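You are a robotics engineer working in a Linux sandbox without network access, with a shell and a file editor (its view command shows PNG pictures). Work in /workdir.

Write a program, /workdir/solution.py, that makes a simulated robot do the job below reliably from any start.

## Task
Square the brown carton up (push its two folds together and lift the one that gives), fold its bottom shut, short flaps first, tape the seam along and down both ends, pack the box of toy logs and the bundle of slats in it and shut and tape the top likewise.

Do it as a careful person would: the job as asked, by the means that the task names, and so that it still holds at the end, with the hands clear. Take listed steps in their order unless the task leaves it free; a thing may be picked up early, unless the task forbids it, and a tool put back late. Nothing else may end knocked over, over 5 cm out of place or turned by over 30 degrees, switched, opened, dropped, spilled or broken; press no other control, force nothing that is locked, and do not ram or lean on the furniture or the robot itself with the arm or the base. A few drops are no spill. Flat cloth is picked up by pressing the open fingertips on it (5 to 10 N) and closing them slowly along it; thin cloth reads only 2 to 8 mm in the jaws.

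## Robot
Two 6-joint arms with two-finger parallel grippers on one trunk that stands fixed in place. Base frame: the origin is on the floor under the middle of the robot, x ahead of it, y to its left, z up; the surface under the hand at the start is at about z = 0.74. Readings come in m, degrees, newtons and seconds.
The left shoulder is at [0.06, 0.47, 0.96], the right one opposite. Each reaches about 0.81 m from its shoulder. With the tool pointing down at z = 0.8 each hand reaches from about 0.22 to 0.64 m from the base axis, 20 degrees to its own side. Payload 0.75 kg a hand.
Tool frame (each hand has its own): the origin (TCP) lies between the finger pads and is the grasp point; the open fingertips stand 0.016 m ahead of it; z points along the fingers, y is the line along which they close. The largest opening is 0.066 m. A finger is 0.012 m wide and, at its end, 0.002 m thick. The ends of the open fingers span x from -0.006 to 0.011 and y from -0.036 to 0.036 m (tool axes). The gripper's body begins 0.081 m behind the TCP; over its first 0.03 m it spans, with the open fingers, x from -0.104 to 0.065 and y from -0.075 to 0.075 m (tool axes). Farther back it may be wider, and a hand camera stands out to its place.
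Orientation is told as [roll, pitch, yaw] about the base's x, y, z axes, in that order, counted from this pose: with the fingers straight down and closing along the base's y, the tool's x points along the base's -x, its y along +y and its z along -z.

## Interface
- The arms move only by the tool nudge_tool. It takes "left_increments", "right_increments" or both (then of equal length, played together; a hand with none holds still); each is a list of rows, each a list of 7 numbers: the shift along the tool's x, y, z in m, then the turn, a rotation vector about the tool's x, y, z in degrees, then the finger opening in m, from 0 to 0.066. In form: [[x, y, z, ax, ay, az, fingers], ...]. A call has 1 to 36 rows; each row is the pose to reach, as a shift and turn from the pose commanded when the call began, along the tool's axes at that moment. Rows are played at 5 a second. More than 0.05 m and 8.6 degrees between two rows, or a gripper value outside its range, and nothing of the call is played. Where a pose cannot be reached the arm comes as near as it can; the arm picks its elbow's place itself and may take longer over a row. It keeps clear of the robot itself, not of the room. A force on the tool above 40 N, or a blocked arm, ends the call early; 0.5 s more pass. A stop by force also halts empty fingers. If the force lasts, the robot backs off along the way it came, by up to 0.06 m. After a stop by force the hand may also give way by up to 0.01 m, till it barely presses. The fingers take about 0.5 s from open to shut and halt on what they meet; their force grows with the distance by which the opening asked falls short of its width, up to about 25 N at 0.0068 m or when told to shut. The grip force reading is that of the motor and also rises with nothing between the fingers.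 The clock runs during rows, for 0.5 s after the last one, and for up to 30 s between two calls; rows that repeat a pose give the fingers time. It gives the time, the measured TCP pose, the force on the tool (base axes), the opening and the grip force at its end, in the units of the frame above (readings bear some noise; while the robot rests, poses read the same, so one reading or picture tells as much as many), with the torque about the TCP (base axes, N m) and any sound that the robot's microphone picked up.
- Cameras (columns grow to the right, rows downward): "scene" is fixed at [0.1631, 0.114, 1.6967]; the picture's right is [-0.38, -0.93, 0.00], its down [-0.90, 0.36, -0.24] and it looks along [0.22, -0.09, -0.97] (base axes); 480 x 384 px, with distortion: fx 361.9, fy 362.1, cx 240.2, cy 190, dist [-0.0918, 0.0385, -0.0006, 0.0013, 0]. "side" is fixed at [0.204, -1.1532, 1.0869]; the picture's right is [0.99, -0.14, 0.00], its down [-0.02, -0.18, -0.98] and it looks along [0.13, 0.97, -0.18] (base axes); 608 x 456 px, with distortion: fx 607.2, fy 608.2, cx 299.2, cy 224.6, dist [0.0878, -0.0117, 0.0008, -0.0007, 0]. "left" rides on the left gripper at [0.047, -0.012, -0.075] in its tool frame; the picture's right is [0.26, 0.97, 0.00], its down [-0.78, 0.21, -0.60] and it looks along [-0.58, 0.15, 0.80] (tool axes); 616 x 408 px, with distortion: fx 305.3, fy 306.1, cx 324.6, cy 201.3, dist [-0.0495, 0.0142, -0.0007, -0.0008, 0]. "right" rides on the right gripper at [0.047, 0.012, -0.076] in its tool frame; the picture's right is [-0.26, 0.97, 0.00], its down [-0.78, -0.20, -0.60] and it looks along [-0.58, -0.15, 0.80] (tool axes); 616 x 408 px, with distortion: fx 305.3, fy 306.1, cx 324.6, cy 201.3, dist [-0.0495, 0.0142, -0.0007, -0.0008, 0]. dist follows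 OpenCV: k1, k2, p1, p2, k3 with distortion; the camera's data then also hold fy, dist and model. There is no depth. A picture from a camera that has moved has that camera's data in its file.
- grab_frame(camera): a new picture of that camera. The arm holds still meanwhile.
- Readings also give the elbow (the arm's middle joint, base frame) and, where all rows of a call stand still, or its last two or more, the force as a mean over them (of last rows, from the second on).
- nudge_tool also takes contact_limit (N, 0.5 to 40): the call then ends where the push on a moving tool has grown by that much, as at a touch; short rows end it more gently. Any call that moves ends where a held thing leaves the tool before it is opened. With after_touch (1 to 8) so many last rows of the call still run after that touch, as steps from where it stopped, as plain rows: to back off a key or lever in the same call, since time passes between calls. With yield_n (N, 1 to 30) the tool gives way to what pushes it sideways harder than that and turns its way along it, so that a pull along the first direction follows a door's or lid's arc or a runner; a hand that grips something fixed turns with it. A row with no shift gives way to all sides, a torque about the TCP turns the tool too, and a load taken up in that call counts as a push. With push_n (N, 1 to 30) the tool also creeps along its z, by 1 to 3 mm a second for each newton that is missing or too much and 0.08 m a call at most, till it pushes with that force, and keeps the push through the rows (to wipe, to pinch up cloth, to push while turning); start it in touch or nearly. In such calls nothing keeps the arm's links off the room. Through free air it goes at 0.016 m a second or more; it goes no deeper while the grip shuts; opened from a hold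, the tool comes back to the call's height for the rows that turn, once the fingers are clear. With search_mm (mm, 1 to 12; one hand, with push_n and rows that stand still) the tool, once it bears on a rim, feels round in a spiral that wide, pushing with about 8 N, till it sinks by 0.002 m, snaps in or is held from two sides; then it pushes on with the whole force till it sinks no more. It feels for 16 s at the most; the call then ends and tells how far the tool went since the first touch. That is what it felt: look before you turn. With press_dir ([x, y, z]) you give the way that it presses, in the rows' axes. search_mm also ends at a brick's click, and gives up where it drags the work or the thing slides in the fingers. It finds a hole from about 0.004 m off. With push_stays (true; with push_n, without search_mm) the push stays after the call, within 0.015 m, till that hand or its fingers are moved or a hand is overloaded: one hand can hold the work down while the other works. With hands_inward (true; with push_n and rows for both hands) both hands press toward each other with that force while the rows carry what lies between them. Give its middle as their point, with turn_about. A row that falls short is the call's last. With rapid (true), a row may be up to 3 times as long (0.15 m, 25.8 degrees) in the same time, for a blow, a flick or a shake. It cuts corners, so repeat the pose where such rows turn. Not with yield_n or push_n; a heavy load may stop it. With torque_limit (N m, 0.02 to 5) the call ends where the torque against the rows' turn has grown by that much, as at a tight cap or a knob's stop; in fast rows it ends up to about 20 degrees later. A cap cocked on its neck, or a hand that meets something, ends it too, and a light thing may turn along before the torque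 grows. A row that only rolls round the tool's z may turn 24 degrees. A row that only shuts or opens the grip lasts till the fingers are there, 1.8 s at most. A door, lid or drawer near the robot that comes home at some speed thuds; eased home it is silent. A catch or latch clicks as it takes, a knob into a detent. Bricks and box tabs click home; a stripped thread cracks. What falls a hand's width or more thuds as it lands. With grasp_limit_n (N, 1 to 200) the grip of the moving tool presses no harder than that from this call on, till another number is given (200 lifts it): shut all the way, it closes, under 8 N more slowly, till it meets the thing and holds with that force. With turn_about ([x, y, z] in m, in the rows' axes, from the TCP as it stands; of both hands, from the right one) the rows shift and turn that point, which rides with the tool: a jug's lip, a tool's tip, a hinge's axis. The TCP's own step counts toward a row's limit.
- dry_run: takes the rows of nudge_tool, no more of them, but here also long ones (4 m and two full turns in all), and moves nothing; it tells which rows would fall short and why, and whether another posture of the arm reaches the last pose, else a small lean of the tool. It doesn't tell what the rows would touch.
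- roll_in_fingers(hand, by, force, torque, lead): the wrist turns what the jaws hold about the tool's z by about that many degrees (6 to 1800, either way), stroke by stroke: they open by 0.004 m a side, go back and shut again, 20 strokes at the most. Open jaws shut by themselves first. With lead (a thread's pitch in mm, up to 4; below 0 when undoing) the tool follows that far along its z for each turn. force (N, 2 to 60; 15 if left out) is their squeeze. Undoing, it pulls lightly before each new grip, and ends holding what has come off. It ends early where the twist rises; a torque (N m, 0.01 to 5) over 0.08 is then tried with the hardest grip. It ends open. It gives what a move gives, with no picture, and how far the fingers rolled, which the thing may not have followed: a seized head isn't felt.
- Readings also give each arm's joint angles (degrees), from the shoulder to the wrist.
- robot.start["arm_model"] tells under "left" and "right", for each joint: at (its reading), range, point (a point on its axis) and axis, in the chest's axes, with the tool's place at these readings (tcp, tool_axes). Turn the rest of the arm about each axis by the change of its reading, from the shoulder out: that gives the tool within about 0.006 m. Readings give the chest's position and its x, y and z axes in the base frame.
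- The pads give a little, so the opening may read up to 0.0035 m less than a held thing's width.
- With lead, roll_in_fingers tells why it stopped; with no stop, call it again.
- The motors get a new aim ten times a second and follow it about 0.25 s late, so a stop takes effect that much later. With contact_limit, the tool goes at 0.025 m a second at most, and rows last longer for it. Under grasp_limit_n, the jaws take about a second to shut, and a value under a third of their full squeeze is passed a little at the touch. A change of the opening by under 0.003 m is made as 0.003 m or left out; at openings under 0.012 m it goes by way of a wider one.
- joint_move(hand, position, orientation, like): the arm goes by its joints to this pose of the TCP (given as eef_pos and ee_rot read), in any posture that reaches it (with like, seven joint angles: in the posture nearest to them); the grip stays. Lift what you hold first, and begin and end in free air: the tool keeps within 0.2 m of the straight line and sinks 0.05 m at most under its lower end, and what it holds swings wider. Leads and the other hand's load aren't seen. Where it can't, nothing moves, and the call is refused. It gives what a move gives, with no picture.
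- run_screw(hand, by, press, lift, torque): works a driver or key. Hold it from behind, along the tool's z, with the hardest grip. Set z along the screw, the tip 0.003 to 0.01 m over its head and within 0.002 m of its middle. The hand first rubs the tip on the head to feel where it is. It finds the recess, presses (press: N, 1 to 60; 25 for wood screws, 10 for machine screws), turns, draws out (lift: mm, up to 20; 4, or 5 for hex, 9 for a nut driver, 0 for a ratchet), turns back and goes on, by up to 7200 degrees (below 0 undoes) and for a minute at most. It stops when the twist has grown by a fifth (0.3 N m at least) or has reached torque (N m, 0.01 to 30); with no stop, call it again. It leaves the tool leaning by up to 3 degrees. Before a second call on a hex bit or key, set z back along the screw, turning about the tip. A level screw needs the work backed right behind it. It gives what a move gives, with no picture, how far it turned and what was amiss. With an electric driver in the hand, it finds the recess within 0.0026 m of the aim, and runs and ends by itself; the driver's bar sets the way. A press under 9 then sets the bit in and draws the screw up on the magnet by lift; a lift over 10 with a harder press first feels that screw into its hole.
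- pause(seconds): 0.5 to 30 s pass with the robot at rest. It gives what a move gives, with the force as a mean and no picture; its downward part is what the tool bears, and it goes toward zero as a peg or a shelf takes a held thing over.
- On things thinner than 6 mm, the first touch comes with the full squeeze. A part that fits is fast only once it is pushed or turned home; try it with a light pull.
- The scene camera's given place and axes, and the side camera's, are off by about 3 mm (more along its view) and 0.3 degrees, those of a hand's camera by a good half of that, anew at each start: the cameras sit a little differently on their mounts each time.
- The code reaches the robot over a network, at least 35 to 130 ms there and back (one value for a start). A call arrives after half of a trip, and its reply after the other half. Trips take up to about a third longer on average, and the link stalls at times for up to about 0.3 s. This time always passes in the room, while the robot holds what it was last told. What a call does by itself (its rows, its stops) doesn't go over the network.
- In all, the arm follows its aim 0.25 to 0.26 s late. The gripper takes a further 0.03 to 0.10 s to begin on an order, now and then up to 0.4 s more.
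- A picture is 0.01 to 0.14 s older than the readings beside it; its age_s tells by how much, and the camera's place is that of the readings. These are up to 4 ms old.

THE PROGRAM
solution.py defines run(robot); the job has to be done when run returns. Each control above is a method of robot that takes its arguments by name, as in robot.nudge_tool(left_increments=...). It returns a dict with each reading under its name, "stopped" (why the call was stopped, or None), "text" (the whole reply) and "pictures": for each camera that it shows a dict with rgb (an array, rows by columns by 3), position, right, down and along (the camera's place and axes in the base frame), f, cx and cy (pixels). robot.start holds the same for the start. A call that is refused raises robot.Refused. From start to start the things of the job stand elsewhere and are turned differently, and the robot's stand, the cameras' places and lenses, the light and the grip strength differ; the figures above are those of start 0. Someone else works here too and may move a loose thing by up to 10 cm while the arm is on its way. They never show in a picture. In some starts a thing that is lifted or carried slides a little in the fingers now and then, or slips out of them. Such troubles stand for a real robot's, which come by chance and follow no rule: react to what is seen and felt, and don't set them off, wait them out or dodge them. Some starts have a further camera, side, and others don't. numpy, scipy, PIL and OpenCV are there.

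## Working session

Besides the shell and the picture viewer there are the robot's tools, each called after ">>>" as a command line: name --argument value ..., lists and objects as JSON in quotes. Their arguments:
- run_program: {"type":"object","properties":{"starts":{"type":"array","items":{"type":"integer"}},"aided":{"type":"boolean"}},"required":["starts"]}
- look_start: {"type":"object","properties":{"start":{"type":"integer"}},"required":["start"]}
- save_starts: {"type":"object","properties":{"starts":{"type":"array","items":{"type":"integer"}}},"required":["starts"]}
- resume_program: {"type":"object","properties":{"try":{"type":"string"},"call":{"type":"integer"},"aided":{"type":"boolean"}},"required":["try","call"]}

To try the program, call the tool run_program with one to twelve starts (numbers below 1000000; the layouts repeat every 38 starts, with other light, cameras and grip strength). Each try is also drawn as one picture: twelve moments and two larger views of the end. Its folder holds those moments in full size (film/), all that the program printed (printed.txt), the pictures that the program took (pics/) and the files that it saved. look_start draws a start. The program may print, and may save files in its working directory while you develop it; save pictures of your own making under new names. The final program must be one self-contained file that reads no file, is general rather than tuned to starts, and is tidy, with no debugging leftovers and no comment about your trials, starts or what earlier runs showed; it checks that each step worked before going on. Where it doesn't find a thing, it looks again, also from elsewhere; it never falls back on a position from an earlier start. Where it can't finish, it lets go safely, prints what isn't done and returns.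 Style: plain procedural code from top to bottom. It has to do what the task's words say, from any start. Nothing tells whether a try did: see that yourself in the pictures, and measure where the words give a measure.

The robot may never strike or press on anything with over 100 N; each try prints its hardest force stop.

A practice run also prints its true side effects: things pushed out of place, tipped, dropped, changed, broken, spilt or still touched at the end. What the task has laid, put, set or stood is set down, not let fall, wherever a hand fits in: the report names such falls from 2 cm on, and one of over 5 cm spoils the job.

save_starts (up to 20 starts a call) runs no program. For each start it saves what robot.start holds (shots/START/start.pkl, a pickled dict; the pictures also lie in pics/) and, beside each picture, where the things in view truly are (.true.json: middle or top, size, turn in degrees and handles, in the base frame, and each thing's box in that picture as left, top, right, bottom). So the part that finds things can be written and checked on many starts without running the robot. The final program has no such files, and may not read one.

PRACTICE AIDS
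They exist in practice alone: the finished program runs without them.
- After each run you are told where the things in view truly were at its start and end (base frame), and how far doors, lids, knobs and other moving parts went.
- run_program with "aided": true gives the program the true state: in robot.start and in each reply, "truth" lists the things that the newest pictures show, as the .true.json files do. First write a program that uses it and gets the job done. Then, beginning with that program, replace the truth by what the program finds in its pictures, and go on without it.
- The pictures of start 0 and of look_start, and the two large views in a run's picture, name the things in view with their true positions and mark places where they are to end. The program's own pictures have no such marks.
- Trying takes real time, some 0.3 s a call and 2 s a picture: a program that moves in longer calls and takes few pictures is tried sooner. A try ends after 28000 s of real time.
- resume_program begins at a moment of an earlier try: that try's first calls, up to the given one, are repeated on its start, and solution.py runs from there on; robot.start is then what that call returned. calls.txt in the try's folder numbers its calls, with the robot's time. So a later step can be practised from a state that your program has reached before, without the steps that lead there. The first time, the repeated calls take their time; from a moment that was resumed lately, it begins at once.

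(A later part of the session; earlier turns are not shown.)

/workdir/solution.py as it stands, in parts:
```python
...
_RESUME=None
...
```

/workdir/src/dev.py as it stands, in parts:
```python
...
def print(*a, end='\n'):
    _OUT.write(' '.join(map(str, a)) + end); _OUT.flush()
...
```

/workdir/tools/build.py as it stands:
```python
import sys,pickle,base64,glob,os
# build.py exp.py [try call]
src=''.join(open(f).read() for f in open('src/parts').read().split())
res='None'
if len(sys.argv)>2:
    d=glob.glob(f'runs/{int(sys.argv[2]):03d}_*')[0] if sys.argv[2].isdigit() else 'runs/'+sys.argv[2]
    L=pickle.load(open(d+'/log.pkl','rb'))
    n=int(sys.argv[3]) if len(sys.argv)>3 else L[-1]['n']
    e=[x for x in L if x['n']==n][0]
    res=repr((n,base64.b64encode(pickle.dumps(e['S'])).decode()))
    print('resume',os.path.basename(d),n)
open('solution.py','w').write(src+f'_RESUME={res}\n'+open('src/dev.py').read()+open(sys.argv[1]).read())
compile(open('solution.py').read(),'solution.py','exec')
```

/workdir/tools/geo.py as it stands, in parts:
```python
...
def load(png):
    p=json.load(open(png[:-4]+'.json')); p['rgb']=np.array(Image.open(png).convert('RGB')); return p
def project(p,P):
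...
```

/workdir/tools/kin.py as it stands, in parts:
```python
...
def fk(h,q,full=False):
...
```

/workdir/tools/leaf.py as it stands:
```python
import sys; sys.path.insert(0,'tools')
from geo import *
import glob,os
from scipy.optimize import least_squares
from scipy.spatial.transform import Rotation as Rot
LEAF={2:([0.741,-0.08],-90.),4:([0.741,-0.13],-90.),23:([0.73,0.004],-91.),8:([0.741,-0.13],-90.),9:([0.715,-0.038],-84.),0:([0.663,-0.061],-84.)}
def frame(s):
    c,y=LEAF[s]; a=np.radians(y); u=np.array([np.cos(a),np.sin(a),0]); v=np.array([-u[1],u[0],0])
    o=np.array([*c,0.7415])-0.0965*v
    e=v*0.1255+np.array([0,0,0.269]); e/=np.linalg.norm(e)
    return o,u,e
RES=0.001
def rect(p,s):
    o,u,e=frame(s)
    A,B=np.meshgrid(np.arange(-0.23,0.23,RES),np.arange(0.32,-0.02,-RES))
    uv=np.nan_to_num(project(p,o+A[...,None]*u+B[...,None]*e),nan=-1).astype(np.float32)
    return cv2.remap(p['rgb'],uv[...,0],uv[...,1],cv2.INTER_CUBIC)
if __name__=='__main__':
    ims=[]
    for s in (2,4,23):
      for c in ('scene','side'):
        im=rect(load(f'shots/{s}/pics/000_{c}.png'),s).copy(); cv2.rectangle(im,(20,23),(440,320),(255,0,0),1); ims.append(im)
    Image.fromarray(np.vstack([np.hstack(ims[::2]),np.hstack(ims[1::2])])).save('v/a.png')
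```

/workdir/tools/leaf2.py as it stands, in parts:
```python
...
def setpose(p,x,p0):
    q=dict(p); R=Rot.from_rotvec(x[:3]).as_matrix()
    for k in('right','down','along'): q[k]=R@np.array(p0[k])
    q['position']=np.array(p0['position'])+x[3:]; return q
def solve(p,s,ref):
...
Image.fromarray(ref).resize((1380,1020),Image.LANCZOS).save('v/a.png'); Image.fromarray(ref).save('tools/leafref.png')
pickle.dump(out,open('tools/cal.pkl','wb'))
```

View /workdir/v/a.png

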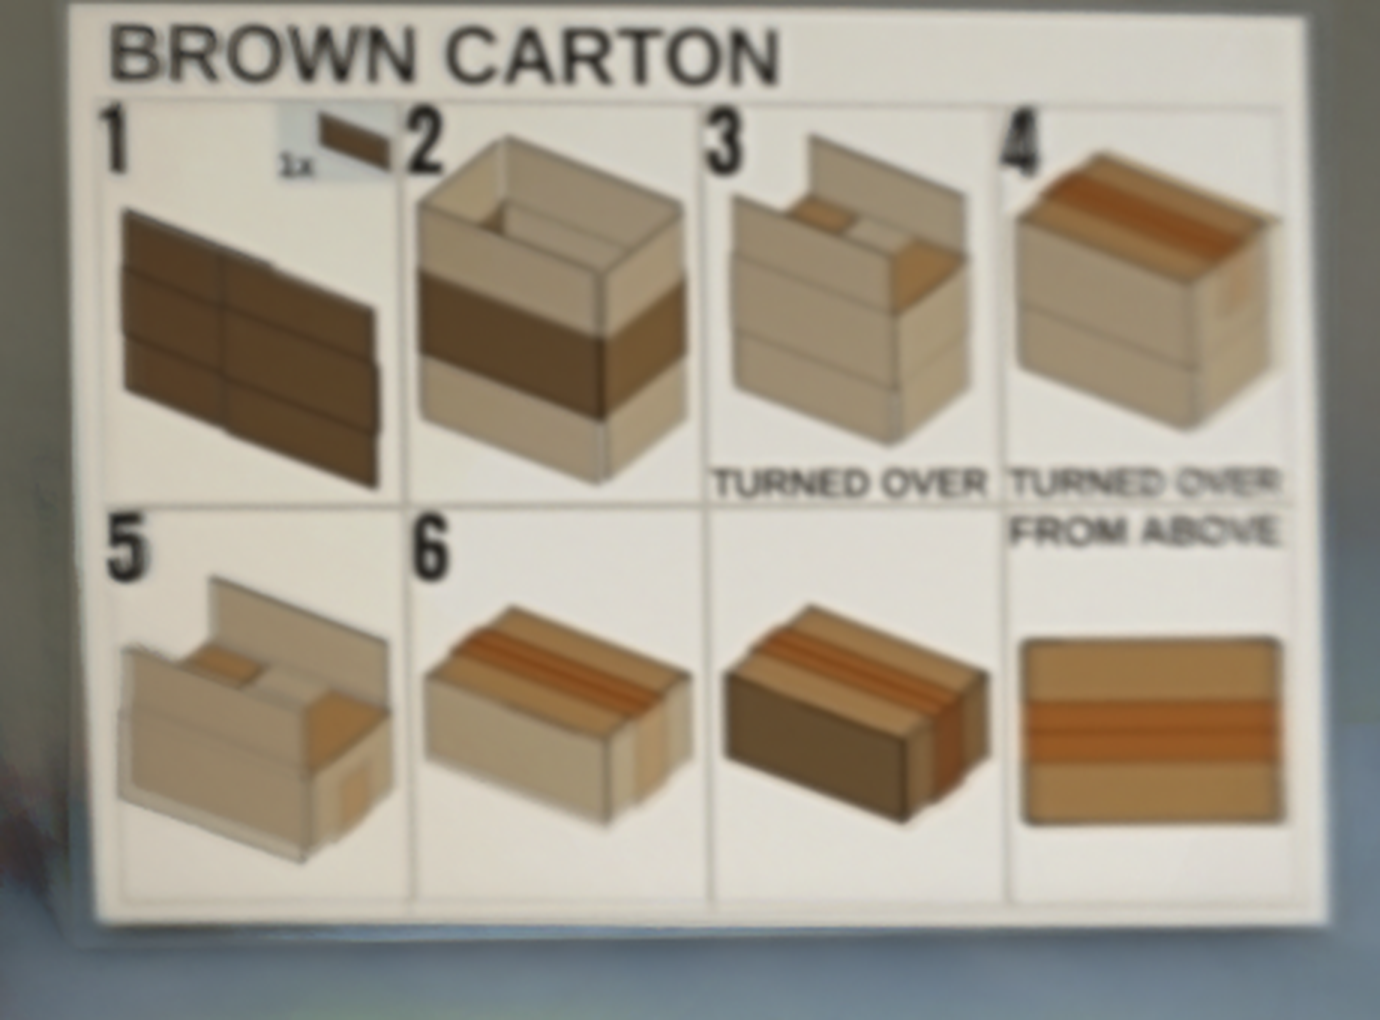

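```bash
cd /workdir; cat > tools/leaf3.py <<'E'
import sys; sys.path.insert(0,'tools')
from leaf import *
from kin import fk
np.set_printoptions(precision=2,suppress=True,linewidth=220)
D=pickle.load(open('tools/cal.pkl','rb'))
D=[o for o in D if len(o['uv'])>40]
for o in D:
    h=o['h'];q=np.array(o['q'])[[0,1,3,4,5,6]]; o['q6']=q
    p0,R0,el,wr=fk(h,q,True); o['p0']=p0;o['R0']=R0
    J=[];T=[]
    for j in range(6):
        d=np.zeros(6);d[j]=0.01; p1,R1,e1,w1=fk(h,q+d,True)
        m=(0.7*(p1-0.12*R1[:,2]-0.015*R1[:,0]-p0+0.12*R0[:,2]+0.015*R0[:,0])+0.9*((e1+w1)/2-(el+wr)/2)+0.4*(e1-el))[2]/np.radians(0.01)*-9.8
        J.append(m)
    o['J']=np.array(J)
    oo,u,e=frame(o['s']); o['ab']=np.stack([(o['P']-oo)@u,(o['P']-oo)@e],1)[::6]; o['uv']=o['uv'][::6]
def model(o,x,g):
    dq=x[:6]+g[:6]*o['J']+g[6:12]*np.tanh(o['J']/0.02)
    p0,R0=o['p0'],o['R0']
    p1,R1=fk(o['h'],o['q6']+dq)
    pt=p1.copy();Rt=R1@R0.T
    R1=R1@Rot.from_rotvec(x[6:9],degrees=True).as_matrix(); p1=p1+R1@x[9:12]*0.001
    c=dict(o['cam']); Rd=R1@R0.T
    for k in('right','down','along'): c[k]=Rd@np.array(c[k])
    c['position']=p1+Rd@(np.array(c['position'])-p0)
    return c,pt-p0,Rt
ST=(2,4,23)
def pts(o,x):
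    H=np.eye(3)+np.append(x[:8],0).reshape(3,3)*0.01*np.array([[1,1,.1],[1,1,.1],[3,3,1]])
    ab=np.c_[o['ab'],np.ones(len(o['ab']))]@H.T; ab=ab[:,:2]/ab[:,2:]
    oo,u,e=frame(o['s']); t=x[8]; n=np.cross(u,e); e=e*np.cos(t*.01)+n*np.sin(t*.01)
    k=ST.index(o['s']); y=x[9+4*k:13+4*k]
    P=ab[:,:1]*u+ab[:,1:]*e
    return oo+Rot.from_rotvec([0,0,y[3]],degrees=True).apply(P)+y[:3]*0.001
for mode in (0,1,2):
    def parts(x,o):
        k=ST.index(o['s'])*2+(o['h']=='right')
        g=x[21:33]*np.repeat([mode>0,mode>1],6)
        return x[33+12*k:45+12*k],g
    def one(x,o): return project(model(o,*parts(x,o))[0],pts(o,x))-o['uv']
    def res(x):
        return np.concatenate([one(x,o).ravel() for o in D]+[x[:9]*0.1,x[9:21]*np.tile([2,2,2,6],3),x[21:33]*0.3,(x[33:].reshape(6,12)*np.repeat([0.5,0.5,10,1.5],3)).ravel()])
    from scipy.sparse import lil_matrix
    N=33+72; m=len(res(np.zeros(N))); sp=np.zeros((m,N),bool); i=0
    for o in D:
        k=ST.index(o['s'])*2+(o['h']=='right'); n=2*len(o['uv']); sp[i:i+n,:33]=1; sp[i:i+n,33+12*k:45+12*k]=1; i+=n
    sp[i:]=np.eye(N,dtype=bool)
    from scipy.optimize._numdiff import approx_derivative,group_columns
    gr=group_columns(sp)
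    r=least_squares(res,np.zeros(N),jac=lambda x:approx_derivative(res,x,method='2-point',abs_step=1e-4,sparsity=(sp,gr)).toarray(),loss='soft_l1',max_nfev=8); x=r.x
    print('mode',mode,'cost',r.cost,'leaf',x[:9],x[9:21],'\n flex',x[21:27],'bl',x[27:33])
    for s in ST:
      for h in('left','right'):
        O=[o for o in D if o['s']==s and o['h']==h]
        e=[np.linalg.norm(one(x,o).mean(0)) for o in O]; a,g=parts(x,O[0])
        E=np.array([model(o,a,g)[1] for o in O])*1000
        print(s,h,'px',np.round(np.mean(e),2),np.round(np.max(e),2),'dq',a[:6],'cam',a[6:12],'tcp',E.mean(0),E.std(0))
print(np.mean([o['J'] for o in D],0),np.std([o['J'] for o in D],0))
E
time python3 tools/leaf3.py
```

```text
mode 0 cost 9598.631074622675 leaf [ 0.32  0.42 -0.05 -0.58 -1.49 -0.39  0.13  1.25 -1.68] [ 0.11 -0.06 -0.19 -0.77  0.04  0.14 -0.17 -0.09  0.08 -0.03 -0.18 -0.61] 
 flex [-0. -0.  0. -0.  0.  0.] bl [ 0.  0. -0. -0. -0. -0.]
2 left px 0.33 1.24 dq [ 0.45 -0.49 -0.22  0.01  0.09  0.47] cam [-0.84 -0.04 -0.45  0.01  0.08  0.03] tcp [-2.75 -2.86  4.82] [0.95 0.43 0.52]
2 right px 2.74 9.59 dq [ 1.8  -0.64  0.2  -3.58  0.7  -0.73] cam [ 0.39  0.01 -0.71  0.05  0.   -0.05] tcp [-8.09 14.35  9.35] [3.56 5.61 4.16]
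4 left px 2.84 8.57 dq [-1.07 -0.85 -0.74  3.56 -0.63 -0.41] cam [ 0.92  0.43  0.39  0.04 -0.08  0.02] tcp [ 3.61  0.69 18.33] [4.57 2.34 2.83]
4 right px 1.43 3.48 dq [-0.91 -0.94  0.02  1.26  0.47  0.48] cam [ 0.21  0.03  0.47  0.06 -0.   -0.08] tcp [ 3.55 -7.13  5.16] [1.44 1.74 1.25]
23 left px 0.76 3.13 dq [ 0.11 -0.45 -0.22  1.24 -0.62  0.27] cam [-0.3   0.03 -0.26  0.01  0.04  0.02] tcp [ 0.33 -2.97  7.47] [1.72 1.05 0.93]
23 right px 1.71 4.65 dq [ 1.35 -0.8   0.05 -2.58  1.87 -0.74] cam [ 0.19  0.17 -0.71  0.06  0.03 -0.01] tcp [-6.2   9.16 12.08] [3.58 4.89 4.87]
mode 1 cost 43575.04023473429 leaf [ 0.04  0.16  0.07 -0.11 -0.1  -0.01  0.03  0.09 -0.2 ] [ 0.06 -0.11  0.01 -0.25 -0.02  0.1  -0.04  0.15  0.03 -0.06 -0.02 -0.17] 
 flex [ 0.   -0.3  -0.19 -0.37  0.01 -0.01] bl [-0.  0.  0.  0. -0.  0.]
2 left px 2.83 6.01 dq [ 0.03  0.5   0.5  -0.36  0.31  0.28] cam [-0.41  0.19 -0.28  0.02  0.05  0.01] tcp [-3.4   0.66  8.19] [2.06 1.05 3.4 ]
2 right px 12.25 18.35 dq [ 1.34 -0.18 -0.32 -1.02 -0.17 -0.05] cam [ 0.28 -0.31 -0.05 -0.03 -0.03 -0.03] tcp [-4.54 12.78 15.46] [2.8  2.76 5.3 ]
4 left px 10.33 25.43 dq [ 0.02 -0.65 -0.65  0.8  -0.29 -0.22] cam [ 0.4  -0.15  0.21 -0.01 -0.05 -0.01] tcp [-3.08 -1.51 25.96] [5.53 1.43 4.39]
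4 right px 4.59 12.6 dq [-1.01  0.06  0.24  0.72  0.33  0.14] cam [ 0.02  0.17  0.14  0.03 -0.    0.  ] tcp [ 5.08 -4.98 10.12] [1.05 1.34 4.64]
23 left px 3.65 10.69 dq [-0.05  0.21  0.18  0.12 -0.01  0.1 ] cam [-0.04  0.06 -0.1   0.01  0.01  0.  ] tcp [-2.38  0.21 13.41] [2.95 0.94 3.68]
23 right px 8.6 24.16 dq [ 0.92 -0.26 -0.26 -0.77  0.2  -0.02] cam [ 0.24 -0.1  -0.02 -0.   -0.03 -0.02] tcp [-2.71  9.57 15.91] [2.19 2.38 5.29]
mode 2 cost 39084.177506417785 leaf [ 0.04  0.15  0.07 -0.09 -0.1  -0.01  0.02  0.09 -0.17] [ 0.05 -0.1   0.02 -0.24 -0.03  0.09 -0.04  0.14  0.03 -0.06 -0.01 -0.17] 
 flex [-0.   -0.21 -0.08 -0.19 -0.07  0.  ] bl [ 0.   -0.23 -0.21 -0.93 -0.06  0.  ]
2 left px 2.73 6.47 dq [-0.06  0.51  0.5  -0.55  0.27  0.3 ] cam [-0.46  0.12 -0.3   0.02  0.06  0.01] tcp [-2.7   0.13  6.69] [1.75 0.89 2.6 ]
2 right px 9.76 19.8 dq [ 1.25 -0.16 -0.28 -0.94 -0.15 -0.06] cam [ 0.24 -0.27 -0.06 -0.03 -0.03 -0.03] tcp [-4.03 13.55 14.68] [2.67 3.7  4.49]
4 left px 8.65 21.82 dq [-0.05 -0.63 -0.65  0.73 -0.33 -0.2 ] cam [ 0.35 -0.17  0.19 -0.02 -0.04 -0.01] tcp [-2.48 -2.4  24.65] [5.35 1.2  3.5 ]
4 right px 7.19 13.21 dq [-1.02  0.08  0.26  0.73  0.31  0.13] cam [-0.03  0.2   0.13  0.03  0.01  0.  ] tcp [ 5.4  -3.66  9.54] [1.18 1.4  3.93]
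23 left px 2.53 5.9 dq [-0.16  0.22  0.18  0.   -0.08  0.13] cam [-0.12  0.01 -0.13  0.01  0.02  0.  ] tcp [-1.51 -0.3  12.02] [2.68 0.8  2.86]
23 right px 7.15 25.46 dq [ 0.78 -0.24 -0.21 -0.67  0.23 -0.02] cam [ 0.21 -0.04 -0.02  0.   -0.02 -0.01] tcp [-1.95  9.97 15.18] [1.99 3.33 4.56]
[-0.    4.99  2.79 -0.06 -0.09  0.  ] [0.   1.81 0.87 0.3  0.33 0.07]
real	0m41.740s
user	0m43.526s
sys	0m0.220s
```

```bash
cd /workdir; python3 - <<'E'
s=open('tools/leaf3.py').read()
i=s.index("    r=least_squares(res"); j=s.index("\n",i)
s=s[:i]+"""    x=np.zeros(N)
    for it in range(6):
        f=res(x); Jm=approx_derivative(res,x,method='2-point',abs_step=1e-4,sparsity=(sp,gr)).toarray()
        w=np.ones(m) if it<2 else 1/np.sqrt(1+f*f); w[-N:]=1
        x=x-np.linalg.solve(Jm.T@(Jm*w[:,None]),Jm.T@(w*f))
    class r: cost=np.sum(np.sqrt(1+res(x)**2)-1)"""+s[j:]
s=s.replace("x[21:33]*0.3","x[21:33]*3")
open('tools/leaf3.py','w').write(s)
E
time python3 tools/leaf3.py
```

```text
mode 0 cost 681.784657505943 leaf [ 1.82  1.99 -4.   -1.34 -2.02 -7.49 -1.9   0.51 -8.67] [-0.85  1.46  0.31 -0.04  0.85  0.31  0.45 -0.04 -2.97 -1.7   0.92 -0.06] 
 flex [0. 0. 0. 0. 0. 0.] bl [0. 0. 0. 0. 0. 0.]
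2 left px 0.18 0.36 dq [ 0.08  0.19 -0.11  0.01 -0.07  2.12] cam [-0.17 -0.09 -0.01 -1.01  0.51  0.46] tcp [ 0.6  -0.73 -0.69] [0.21 0.2  0.2 ]
2 right px 0.17 0.46 dq [ 1.21  0.06  0.32 -4.25 -0.16 -0.96] cam [ 0.1  -0.07 -0.    0.24  0.52 -0.88] tcp [-4.92 13.41  3.46] [3.1  5.96 3.53]
4 left px 0.2 0.58 dq [-1.57 -0.16  0.01  4.88 -0.73 -1.43] cam [ 0.07 -0.1   0.    0.37  1.66 -1.22] tcp [ 5.65  1.98 11.82] [3.98 3.42 4.62]
4 right px 0.16 0.35 dq [-0.9   0.17 -0.2   1.37  0.14  2.24] cam [-0.19 -0.11  0.01  0.63  0.92 -0.51] tcp [ 3.84 -6.65 -1.78] [1.23 2.08 1.26]
23 left px 0.22 0.82 dq [-0.01 -0.15  0.35  1.36 -0.97  1.38] cam [ 0.11 -0.02 -0.   -1.61  0.23  0.46] tcp [ 1.36 -2.2   2.45] [1.26 1.54 1.23]
23 right px 0.28 0.75 dq [ 0.68  0.05  0.16 -3.13  1.49 -1.79] cam [ 0.12 -0.02 -0.    0.41 -0.04 -0.1 ] tcp [-2.81  6.82  6.13] [2.95 4.77 4.47]
mode 1 cost 681.0485600803715 leaf [ 1.81  2.   -4.02 -1.34 -2.03 -7.35 -1.9   0.5  -8.66] [-0.73  1.46  0.23 -0.04  0.98  0.3   0.37 -0.05 -2.84 -1.7   0.85 -0.07] 
 flex [-0.   -0.    0.   -0.04 -0.01  0.14] bl [0. 0. 0. 0. 0. 0.]
2 left px 0.18 0.36 dq [ 0.08  0.25 -0.17  0.01 -0.06  2.1 ] cam [-0.17 -0.1  -0.01 -0.94  0.56  0.44] tcp [ 0.8  -0.76 -0.68] [0.22 0.22 0.2 ]
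2 right px 0.18 0.43 dq [ 1.2   0.11  0.27 -4.24 -0.15 -0.97] cam [ 0.11 -0.07 -0.    0.21  0.53 -0.83] tcp [-4.81 13.5   3.46] [3.09 5.95 3.53]
4 left px 0.21 0.6 dq [-1.58 -0.1  -0.05  4.88 -0.72 -1.44] cam [ 0.07 -0.1   0.    0.43  1.72 -1.25] tcp [ 5.87  1.95 11.83] [4.   3.42 4.63]
4 right px 0.16 0.36 dq [-0.91  0.23 -0.25  1.38  0.15  2.23] cam [-0.18 -0.12  0.01  0.59  0.91 -0.43] tcp [ 3.96 -6.56 -1.78] [1.23 2.09 1.27]
23 left px 0.22 0.84 dq [-0.01 -0.08  0.29  1.35 -0.96  1.36] cam [ 0.1  -0.02 -0.   -1.53  0.27  0.44] tcp [ 1.55 -2.22  2.45] [1.27 1.53 1.24]
23 right px 0.27 0.72 dq [ 0.67  0.1   0.11 -3.11  1.5  -1.8 ] cam [ 0.13 -0.02 -0.    0.37 -0.06 -0.04] tcp [-2.71  6.91  6.13] [2.94 4.76 4.46]
mode 2 cost 681.0460994016344 leaf [ 1.81  2.   -4.02 -1.34 -2.03 -7.38 -1.9   0.5  -8.67] [-0.71  1.46  0.23 -0.04  1.    0.3   0.36 -0.04 -2.82 -1.69  0.84 -0.07] 
 flex [ 0.   -0.01  0.   -0.04 -0.01  0.16] bl [ 0.    0.01  0.    0.01 -0.   -0.  ]
2 left px 0.18 0.37 dq [ 0.08  0.24 -0.18  0.01 -0.06  2.1 ] cam [-0.17 -0.1  -0.01 -0.94  0.57  0.44] tcp [ 0.81 -0.76 -0.7 ] [0.22 0.22 0.2 ]
2 right px 0.18 0.44 dq [ 1.2   0.11  0.26 -4.24 -0.15 -0.97] cam [ 0.11 -0.07 -0.    0.22  0.53 -0.83] tcp [-4.8  13.51  3.43] [3.09 5.95 3.52]
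4 left px 0.21 0.6 dq [-1.58 -0.1  -0.06  4.88 -0.72 -1.44] cam [ 0.07 -0.1   0.    0.43  1.73 -1.25] tcp [ 5.88  1.94 11.81] [4.   3.42 4.63]
4 right px 0.16 0.36 dq [-0.91  0.22 -0.26  1.38  0.15  2.24] cam [-0.18 -0.12  0.01  0.6   0.92 -0.43] tcp [ 3.97 -6.55 -1.82] [1.23 2.09 1.28]
23 left px 0.22 0.84 dq [-0.01 -0.09  0.28  1.36 -0.96  1.36] cam [ 0.1  -0.02 -0.   -1.53  0.27  0.44] tcp [ 1.56 -2.23  2.43] [1.27 1.53 1.24]
23 right px 0.27 0.72 dq [ 0.67  0.1   0.1  -3.12  1.5  -1.79] cam [ 0.13 -0.02 -0.    0.38 -0.06 -0.04] tcp [-2.7   6.92  6.11] [2.94 4.76 4.45]
[-0.    4.99  2.79 -0.06 -0.09  0.  ] [0.   1.81 0.87 0.3  0.33 0.07]
real	0m30.246s
user	0m31.901s
sys	0m0.130s
```

```bash
cd /workdir; python3 - <<'E'
import pickle,numpy as np,sys
sys.path.insert(0,'tools')
from scipy.optimize import least_squares
import kin
from kin import *
np.set_printoptions(precision=4,suppress=True,linewidth=200)
R0=np.diag([-1.,1,-1])
E=[]
for s in (2,4,23):
  for e in pickle.load(open(f'runs/006_start{s}/log.pkl','rb')):
    r=e['reply']
    if 'time_s' in r:
        for h in('left','right'): E.append((h,r[h+'_joint angles'],np.array(r[h+'_eef_pos']),Rot.from_euler('xyz',r[h+'_ee_rot'],degrees=True).as_matrix()@R0))
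def res(x):
    kin.L1,kin.A1,kin.L2,kin.L3=x[:4]
    o=[]
    for h,q,p,R in E:
        P,Q=fk(h,q); o+=list((P+Q[:,0]*x[4]-p)*1000)
    return o
r=least_squares(res,[0.306,11.3,0.3,0.2,0]); print(r.x,np.std(r.fun))
E
```

```text
[ 0.3059 11.2294  0.3     0.1997 -0.0001] 0.23048891950427405
```

```bash
cd /workdir; cat > src/core.py <<'E'
import numpy as np
import cv2
from scipy.spatial.transform import Rotation as Rot

HANDS = ("left", "right")
SIDE = {"left": -1, "right": 1}
X, Y, UP = np.eye(3)
TOOL_DOWN = np.diag([-1.0, 1.0, -1.0])
TOOL_IN_WRIST = np.array([[0.0, 0.0, 1.0], [0.0, 1.0, 0.0], [-1.0, 0.0, 0.0]])
UPPER_ARM, UPPER_BEND, FOREARM, HAND = 0.3059, 11.23, 0.3, 0.1997
JOINT_LOW = np.array([-175, -104, 13, -173, -103, -173])
JOINT_HIGH = np.array([175, 69, 176, 173, 124, 173])
OPEN = 0.066
SLACK = np.zeros(6)
S = {}


class Unfinished(Exception):
    pass


def unit(v):
    return np.asarray(v, float) / np.linalg.norm(v)


def turn(axis, degrees):
    return cv2.Rodrigues(unit(axis) * np.radians(degrees))[0]


def level(heading):
    return np.array([np.cos(np.radians(heading)), np.sin(np.radians(heading)), 0.0])


def heading_of(v):
    return float(np.degrees(np.arctan2(v[1], v[0])))


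def wrap(angle, period=360):
    return (angle + period / 2) % period - period / 2


def aim(heading, dip, roll=0.0):
    """Tool axes with the fingers pointing along heading, dip degrees below the horizon."""
    return turn(UP, heading) @ turn(Y, dip - 90) @ TOOL_DOWN @ turn(UP, roll)


def shoulder(h):
    return np.array([0.06, -0.47 * SIDE[h], 0.96])


def forward(h, q):
    s = SIDE[h]
    waist = turn(UP, s * q[0])
    fore = waist @ turn(Y, q[1] + q[2] - 90)
    hand = fore @ turn(X, s * q[3]) @ turn(Y, q[4]) @ turn(X, s * q[5])
    elbow = shoulder(h) + waist @ turn(Y, q[1] + UPPER_BEND) @ UP * UPPER_ARM
    return elbow + fore[:, 0] * FOREARM + hand[:, 0] * HAND, hand @ TOOL_IN_WRIST


def inverse(h, p, axes, near):
    """Joint angles for a tool pose, nearest to the given ones; None if the arm is too short."""
    s = SIDE[h]
    w = p - HAND * axes[:, 2] - shoulder(h)
    d = np.linalg.norm(w)
    if d >= UPPER_ARM + FOREARM:
        return None
    lift = np.degrees(np.arcsin(w[2] / d) + np.arccos((UPPER_ARM ** 2 + d * d - FOREARM ** 2) / (2 * UPPER_ARM * d)))
    bend = np.degrees(np.arccos((UPPER_ARM ** 2 + FOREARM ** 2 - d * d) / (2 * UPPER_ARM * FOREARM)))
    arm = [s * heading_of(w), 90 - lift - UPPER_BEND, 180 - bend + UPPER_BEND]
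    m = (turn(UP, s * arm[0]) @ turn(Y, arm[1] + arm[2] - 90)).T @ axes @ TOOL_IN_WRIST.T
    a, b, c = np.degrees([np.arctan2(m[1, 0], -m[2, 0]), np.arccos(np.clip(m[0, 0], -1, 1)), np.arctan2(m[0, 1], m[0, 2])])
    ways = [np.array(arm + [s * a, b, s * c]), np.array(arm + [s * a + 180, -b, s * c + 180])]
    return min((near + wrap(q - near) for q in ways), key=lambda q: np.abs(q - near).sum())


def note(reply):
    """Keeps a reply's readings, with the tool poses corrected by the joints' offsets."""
    for h in HANDS:
        if h + "_eef_pos" in reply:
            axes = Rot.from_euler("xyz", reply[h + "_ee_rot"], degrees=True).as_matrix() @ TOOL_DOWN
            S["read"][h] = (np.array(reply[h + "_eef_pos"]), axes)
            S["joints"][h] = np.delete(reply[h + "_joint angles"], 2)
            S["at"][h] = true_pose(h, S["read"][h], S["joints"][h], S["offset"][h])
            S["force"][h] = np.array(reply[h + "_ft_force"])
            S["moment"][h] = np.array(reply[h + "_moment"])
            S["width"][h] = reply[h + "_gripper_width"]
    return reply


def true_pose(h, read, joints, offset):
    (p0, r0), (p1, r1) = forward(h, joints), forward(h, joints + offset)
    return read[0] + p1 - p0, r1 @ r0.T @ read[1]


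def begin(robot):
    S.update(robot=robot, read={}, at={}, joints={}, force={}, moment={}, width={},
             offset={h: np.zeros(6) for h in HANDS}, lead={h: np.zeros(6) for h in HANDS},
             grip={h: OPEN for h in HANDS})
    note(robot.start)
    S["sent"] = dict(S["read"])
    S["goal"] = dict(S["joints"])
    S["cmd"] = dict(S["at"])


def set_offsets(h, offset):
    S["goal"][h] = S["goal"][h] + offset - S["offset"][h]
    S["offset"][h] = np.array(offset, float)
    S["cmd"][h] = forward(h, S["goal"][h])
    S["at"][h] = true_pose(h, S["read"][h], S["joints"][h], S["offset"][h])


def between(a, b, t):
    swing = Rot.from_matrix(a[1].T @ b[1]).as_rotvec()
    return (a[0] + (b[0] - a[0]) * t, a[1] @ Rot.from_rotvec(swing * t).as_matrix(),
            *(u + (v - u) * t for u, v in zip(a[2:], b[2:])))


def gap(a, b):
    return np.linalg.norm(b[0] - a[0]), np.degrees(Rot.from_matrix(a[1].T @ b[1]).magnitude())


def plan_rows(h, poses):
    """Turns true poses into rows of (joints, lead against the joints' friction, pose to send, opening)."""
    q, lead, rows = S["goal"][h], S["lead"][h], []
    for p, axes, grip in poses:
        new = inverse(h, p, axes, q)
        if new is None or np.any(new - S["offset"][h] < JOINT_LOW) or np.any(new - S["offset"][h] > JOINT_HIGH):
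            raise Unfinished(f"the {h} hand can't reach {np.round(p, 3)} {new}")
        lead = np.clip(lead + 2 * (new - q), -SLACK, SLACK)
        q = new
        rows.append((q, lead, forward(h, q - S["offset"][h] + lead), grip))
    return rows


def play(rows, **options):
    """Plays planned rows and keeps track of where the command lies afterwards."""
    for k in range(0, len(next(iter(rows.values()))), 36):
        part = {h: r[k:k + 36] for h, r in rows.items()}
        args = {}
        for h, r in part.items():
            p0, r0 = S["sent"][h]
            args[h + "_increments"] = [
                [*map(float, r0.T @ (p - p0)), *map(float, Rot.from_matrix(r0.T @ axes).as_rotvec(degrees=True)),
                 float(np.clip(grip, 0, OPEN))] for _, _, (p, axes), grip in r]
        reply = note(S["robot"].nudge_tool(**args, **options))
        short = any("out of reach" in key for key in reply)
        for h, r in part.items():
            if reply["stopped"] or short:
                S["goal"][h], S["lead"][h], S["sent"][h] = S["joints"][h] + S["offset"][h], np.zeros(6), S["read"][h]
            else:
                S["goal"][h], S["lead"][h], S["sent"][h], S["grip"][h] = r[-1]
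            S["cmd"][h] = forward(h, S["goal"][h])
        if reply["stopped"] or short:
            break
    return reply


def move(left=None, right=None, step=0.03, swing=7.0, **options):
    """Takes one or both hands along straight lines through (position, axes[, opening]) poses."""
    paths = {h: [p] if isinstance(p, tuple) else list(p) for h, p in zip(HANDS, (left, right)) if p is not None}
    last = {h: (*S["cmd"][h], S["grip"][h]) for h in paths}
    poses = {h: [] for h in paths}
    for k in range(max(map(len, paths.values()))):
        goal = {}
        for h, path in paths.items():
            w = (*path[min(k, len(path) - 1)], None)[:3]
            goal[h] = tuple(old if new is None else np.asarray(new, float) for old, new in zip(last[h], w))
        n = max(int(max(d / step, a / swing) - 1e-6) + 1 for d, a in (gap(last[h], goal[h]) for h in paths))
        for h in paths:
            poses[h] += [between(last[h], goal[h], (i + 1) / n) for i in range(n)]
        last = goal
    return play({h: plan_rows(h, poses[h]) for h in paths}, **options)


def settle(left=None, right=None, tolerance=0.002, tries=3):
    """Corrects the command until the readings show the hands at the given poses."""
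    goals = {h: g for h, g in zip(HANDS, (left, right)) if g is not None}
    for _ in range(tries):
        fix = {}
        for h, g in goals.items():
            d, a = gap(S["at"][h], g)
            if d > tolerance or a > 1.5:
                fix[h] = (S["cmd"][h][0] + 0.9 * (g[0] - S["at"][h][0]), g[1] @ S["at"][h][1].T @ S["cmd"][h][1])
        if not fix:
            break
        move(**fix)


def look(camera):
    return S["robot"].grab_frame(camera=camera)["pictures"][camera]


E
cat > src/dev.py <<'E'
import json as _js, pickle as _pk, base64 as _b64, copy as _copy, traceback as _tb
np.set_printoptions(precision=4, suppress=True, linewidth=200)
_LOG = []
_OUT = open('log.txt', 'w')
def print(*a, end='\n'):
    _OUT.write(' '.join(map(str, a)) + end); _OUT.flush()
TRUTH = {}
def mm(v): return np.round(np.asarray(v) * 1000).astype(int)
class _Proxy:
    def __init__(s, robot, n0):
        s._r = robot; s._n = n0; s.start = robot.start; s.Refused = robot.Refused; s._pend = None
        s._truth(robot.start)
    def _truth(s, r):
        if 'truth' in r:
            TRUTH['_new'] = [t['name'] for t in r['truth']]
            for t in r['truth']: TRUTH[t['name']] = t
    def _snap(s):
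        if _LOG: _LOG[-1]['S'] = _copy.deepcopy({k: v for k, v in S.items() if k != 'robot' and not k.startswith('_')})
    def _flush(s):
        if s._pend is None: return
        n, name, kw, r = s._pend; s._pend = None
        o = f"#{n} t{r['time_s']:.0f}"
        for h in HANDS:
            if h + '_increments' in kw or kw.get('hand') == h or name == 'pause':
                p = S['at'][h][0]
                o += f" | {h[0]} {mm(p)} e{mm(p-S['cmd'][h][0])} a{gap(S['at'][h],S['cmd'][h])[1]:.1f} F{np.round(r[h+'_ft_force']).astype(int)} w{r[h+'_gripper_width']*1000:.1f}"
        known = ('time_s', 'left_', 'right_', 'chest', 'left joints', 'right joints', 'stops so far')
        ex = [l for l in r['text'].split('\n') if not l.startswith(known)]
        print(o.replace('  ', ' ').replace('[ ', '['), *ex)
    def __getattr__(s, name):
        def f(**kw):
            s._snap(); s._flush()
            s._n += 1
            r = getattr(s._r, name)(**kw)
            s._truth(r)
            for c, pc in r.get('pictures', {}).items():
                cv2.imwrite(f'p{s._n:04d}_{c}.png', pc['rgb'][..., ::-1])
                _js.dump({k: (np.asarray(v).tolist()) for k, v in pc.items() if k != 'rgb'}, open(f'p{s._n:04d}_{c}.json', 'w'))
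            _LOG.append(dict(n=s._n, name=name, kw=kw, reply={k: v for k, v in r.items() if k not in ('pictures',)}))
            if 'time_s' in r: s._pend = (s._n, name, kw, r)
            return r
        return f
def say(*a):
    S['robot']._flush(); print(*a)
def tr(tag=''):
    o = tag + ' '
    sh = {'front': 'F', 'back': 'B', 'left': 'L', 'right': 'R', 'bottom': 'b', 'top': 't', 'wall': 'w', 'flap': ''}
    for n in sorted(TRUTH.get('_new', []), key=lambda n: n.split()[-2:][::-1] + n.split()[2:3]):
        t = TRUTH[n]
        if 'now' in t and n.startswith('brown'): o += ''.join(sh[w] for w in n.split()[2:]) + f"={t['now']:.0f} "
    for n in ('brown carton', 'red tape gun'):
        if n in TRUTH.get('_new', []):
            t = TRUTH[n]; o += f"| {n[-6:]} {t['centre']} y{t['yaw']} t{t['tilt']} "
    say(o)
def snap(*cams):
    for c in cams or ('side',):
        look(c)
    tr(f"  pic {S['robot']._n}")
def run(robot):
    px = _Proxy(robot, _RESUME[0] if _RESUME else 0)
    try:
        if _RESUME:
            S.update(_pk.loads(_b64.b64decode(_RESUME[1]))); S['robot'] = px
        else:
            begin(px)
        experiment()
    except Exception:
        px._flush(); print(_tb.format_exc())
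    finally:
        px._snap(); px._flush()
        _pk.dump(_LOG, open('log.pkl', 'wb'))
OFFS = {2: ([0.08,0.19,-0.11,0.01,-0.07,2.12], [1.21,0.06,0.32,-4.25,-0.16,-0.96]),
        4: ([-1.57,-0.16,0.01,4.88,-0.73,-1.43], [-0.9,0.17,-0.2,1.37,0.14,2.24]),
        23: ([-0.01,-0.15,0.35,1.36,-0.97,1.38], [0.68,0.05,0.16,-3.13,1.49,-1.79])}
def known(s):
    for h, o in zip(HANDS, OFFS[s]): set_offsets(h, np.array(o))
def tip(p, R, *g): return (np.array(p) - 0.016 * R[:, 2], R, *g)
E
cat > exp/e3.py <<'E'
def experiment():
    rng=np.random.default_rng(2)
    for k in range(60):
        g={}
        for h in HANDS:
            s=-SIDE[h]
            for t in range(1000):
                if k%3==0:
                    p=np.array([rng.uniform(0.30,0.5),s*rng.uniform(0.13,0.36),rng.uniform(0.9,1.0)])
                    R=aim(-s*rng.uniform(0,90),rng.uniform(30,90),rng.uniform(-70,70))
                else:
                    p=S['cmd'][h][0]+rng.normal(size=3)*(0.012 if k%3==1 else 0.003); R=S['cmd'][h][1]
                try:
                    rows=plan_rows(h,[(*between(S['cmd'][h],(p,R),t),OPEN) for t in np.linspace(0.1,1,10)])
                    if min(r[0][4] for r in rows)>20: break
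                except Unfinished: pass
            g[h]=(p,R)
        move(step=0.04,**g)
        if k%10==9: note(S['robot'].pause(seconds=1))
    for h in HANDS:
        p,R=np.array([0.38,-SIDE[h]*0.22,0.95]),aim(0,80)
        note(S['robot'].joint_move(hand=h,position=list(p),orientation=list(Rot.from_matrix(R@TOOL_DOWN).as_euler('xyz',degrees=True))))
        S['sent'][h]=S['cmd'][h]=(p,R); S['goal'][h]=inverse(h,p,R,S['joints'][h])
    for k in range(4):
        move(**{h:(S['cmd'][h][0]+rng.normal(size=3)*0.02,None) for h in HANDS})
E
python3 tools/build.py exp/e3.py
```

```text
(no output)
```

>>> run_program --starts '[2,23]' --aided true

```text
start 2: the program ran to its end; ended at 118 s after 72 calls; force stops 0; side effects: none; picture: runs/007_start2/film.png
truly, at the start (base frame, m): brown carton middle [0.437, -0.01, 0.742], turned -90.0 degrees; box of toy logs middle [0.446, 0.238, 0.761], turned 2.0 degrees; brown carton inside top [0.397, -0.01, 0.813], turned -90.0 degrees; bundle of slats middle [0.542, 0.18, 0.755], turned 0.0 degrees; brown carton front bottom flap middle [0.356, -0.01, 0.742], turned to 0.0 degrees (shut 90.0, open 0.0); brown carton left bottom flap middle [0.36, 0.025, 0.748], turned to 0.0 degrees (shut 90.0, open 0.0); brown carton back bottom flap middle [0.356, -0.15, 0.751], turned to 0.0 degrees (shut 90.0, open 0.0); brown carton left wall middle [0.437, 0.025, 0.748], turned to 2.0 degrees (shut 90.0, open 0.0); brown carton back wall middle [0.437, -0.15, 0.751], turned to 178.0 degrees (shut 90.0, open 0.0); brown carton left top flap middle [0.514, 0.025, 0.748], turned to 0.0 degrees (shut 90.0, open 0.0); brown carton front top flap middle [0.518, -0.01, 0.742], turned to 0.0 degrees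 (shut 90.0, open 0.0); brown carton back top flap middle [0.518, -0.15, 0.751], turned to 0.0 degrees (shut 90.0, open 0.0); red tape gun middle [0.456, -0.364, 0.769], turned 0.0 degrees; carton leaflet middle [0.741, -0.08, 0.873], turned -90.0 degrees
truly, at the end (base frame, m): brown carton middle [0.437, -0.01, 0.742], turned -90.0 degrees; box of toy logs middle [0.446, 0.238, 0.761], turned 2.0 degrees; brown carton inside top [0.397, -0.01, 0.813], turned -90.0 degrees; bundle of slats middle [0.542, 0.18, 0.755], turned 0.0 degrees; brown carton back bottom flap middle [0.356, -0.15, 0.751], turned to 0.0 degrees (shut 90.0, open 0.0); brown carton back wall middle [0.437, -0.15, 0.751], turned to 178.0 degrees (shut 90.0, open 0.0); red tape gun middle [0.456, -0.364, 0.769], turned 0.0 degrees; brown carton back top flap middle [0.518, -0.15, 0.751], turned to 0.0 degrees (shut 90.0, open 0.0); brown carton front bottom flap middle [0.356, -0.01, 0.742], turned to 0.0 degrees (shut 90.0, open 0.0); brown carton left bottom flap middle [0.36, 0.025, 0.748], turned to 0.0 degrees (shut 90.0, open 0.0); brown carton front top flap middle [0.518, -0.01, 0.742], turned to 0.0 degrees (shut 90.0, open 0.0); brown carton left wall middle [0.437, 0.025, 0.748], turned to 2.0 degrees (shut 90.0, open 0.0); brown carton left top flap middle [0.514, 0.025, 0.748], turned to 0.0 degrees (shut 90.0, open 0.0); carton leaflet middle [0.741, -0.08, 0.873], turned -90.0 degrees
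truly, parts that move: brown carton front bottom flap turns from 90 (shut) to 0 (open) degrees: 0 at the start, 0 to 0 on the way, 0 at the end; brown carton left bottom flap turns from 90 (shut) to 0 (open) degrees: 0 at the start, 0 to 0 on the way, 0 at the end; brown carton back bottom flap turns from 90 (shut) to 0 (open) degrees: 0 at the start, 0 to 0 on the way, 0 at the end; brown carton left wall turns from 90 (shut) to 0 (open) degrees: 2 at the start, 2 to 2 on the way, 2 at the end; brown carton back wall turns from 90 (shut) to 0 (open) degrees: 178 at the start, 178 to 178 on the way, 178 at the end; brown carton left top flap turns from 90 (shut) to 0 (open) degrees: 0 at the start, 0 to 0 on the way, 0 at the end; brown carton front top flap turns from 90 (shut) to 0 (open) degrees: 0 at the start, 0 to 0 on the way, 0 at the end; brown carton back top flap turns from 90 (shut) to 0 (open) degrees: 0 at the start, 0 to 0 on the way, 0 at the end

start 23: the program ran to its end; ended at 117 s after 72 calls; force stops 0; side effects: none; picture: runs/007_start23/film.png
truly, at the start (base frame, m): brown carton middle [0.459, 0.027, 0.742], turned -85.0 degrees; box of toy logs middle [0.336, 0.201, 0.761], turned 15.0 degrees; brown carton inside top [0.419, 0.023, 0.813], turned -85.0 degrees; bundle of slats middle [0.505, 0.199, 0.755], turned -165.0 degrees; brown carton back bottom flap middle [0.391, -0.12, 0.751], turned to 0.0 degrees (shut 90.0, open 0.0); brown carton back wall middle [0.472, -0.113, 0.751], turned to 178.0 degrees (shut 90.0, open 0.0); brown carton front bottom flap middle [0.378, 0.019, 0.742], turned to 0.0 degrees (shut 90.0, open 0.0); brown carton left bottom flap middle [0.378, 0.054, 0.748], turned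 to 0.0 degrees (shut 90.0, open 0.0); brown carton left wall middle [0.455, 0.062, 0.748], turned to 2.0 degrees (shut 90.0, open 0.0); brown carton back top flap middle [0.553, -0.105, 0.751], turned to 0.0 degrees (shut 90.0, open 0.0); brown carton left top flap middle [0.532, 0.069, 0.748], turned to 0.0 degrees (shut 90.0, open 0.0); brown carton front top flap middle [0.54, 0.034, 0.742], turned to 0.0 degrees (shut 90.0, open 0.0); red tape gun middle [0.466, -0.391, 0.769], turned 4.0 degrees; carton leaflet middle [0.73, 0.004, 0.873], turned -91.0 degrees
truly, at the end (base frame, m): brown carton middle [0.459, 0.027, 0.742], turned -85.0 degrees; box of toy logs middle [0.336, 0.201, 0.761], turned 15.0 degrees; brown carton inside top [0.419, 0.023, 0.813], turned -85.0 degrees; bundle of slats middle [0.505, 0.199, 0.755], turned -165.0 degrees; brown carton right bottom flap middle [0.398, -0.155, 0.744], turned to -0.0 degrees (shut 90.0, open 0.0); brown carton back bottom flap middle [0.391, -0.12, 0.751], turned to 0.0 degrees (shut 90.0, open 0.0); red tape gun middle [0.466, -0.391, 0.769], turned 4.0 degrees; brown carton back wall middle [0.472, -0.113, 0.751], turned to 178.0 degrees (shut 90.0, open 0.0); brown carton back top flap middle [0.553, -0.105, 0.751], turned to 0.0 degrees (shut 90.0, open 0.0); brown carton left bottom flap middle [0.378, 0.054, 0.748], turned to 0.0 degrees (shut 90.0, open 0.0); brown carton left wall middle [0.455, 0.062, 0.748], turned to 2.0 degrees (shut 90.0, open 0.0); brown carton front bottom flap middle [0.378, 0.019, 0.742], turned to 0.0 degrees (shut 90.0, open 0.0); brown carton left top flap middle [0.532, 0.069, 0.748], turned to 0.0 degrees (shut 90.0, open 0.0); brown carton front top flap middle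 [0.54, 0.034, 0.742], turned to 0.0 degrees (shut 90.0, open 0.0); carton leaflet middle [0.73, 0.004, 0.873], turned -91.0 degrees
truly, parts that move: brown carton back bottom flap turns from 90 (shut) to 0 (open) degrees: 0 at the start, 0 to 0 on the way, 0 at the end; brown carton back wall turns from 90 (shut) to 0 (open) degrees: 178 at the start, 178 to 178 on the way, 178 at the end; brown carton front bottom flap turns from 90 (shut) to 0 (open) degrees: 0 at the start, 0 to 0 on the way, 0 at the end; brown carton left bottom flap turns from 90 (shut) to 0 (open) degrees: 0 at the start, 0 to 0 on the way, 0 at the end; brown carton left wall turns from 90 (shut) to 0 (open) degrees: 2 at the start, 2 to 2 on the way, 2 at the end; brown carton back top flap turns from 90 (shut) to 0 (open) degrees: 0 at the start, 0 to 0 on the way, 0 at the end; brown carton left top flap turns from 90 (shut) to 0 (open) degrees: 0 at the start, 0 to 0 on the way, 0 at the end; brown carton front top flap turns from 90 (shut) to 0 (open) degrees: 0 at the start, 0 to 0 on the way, 0 at the end
```

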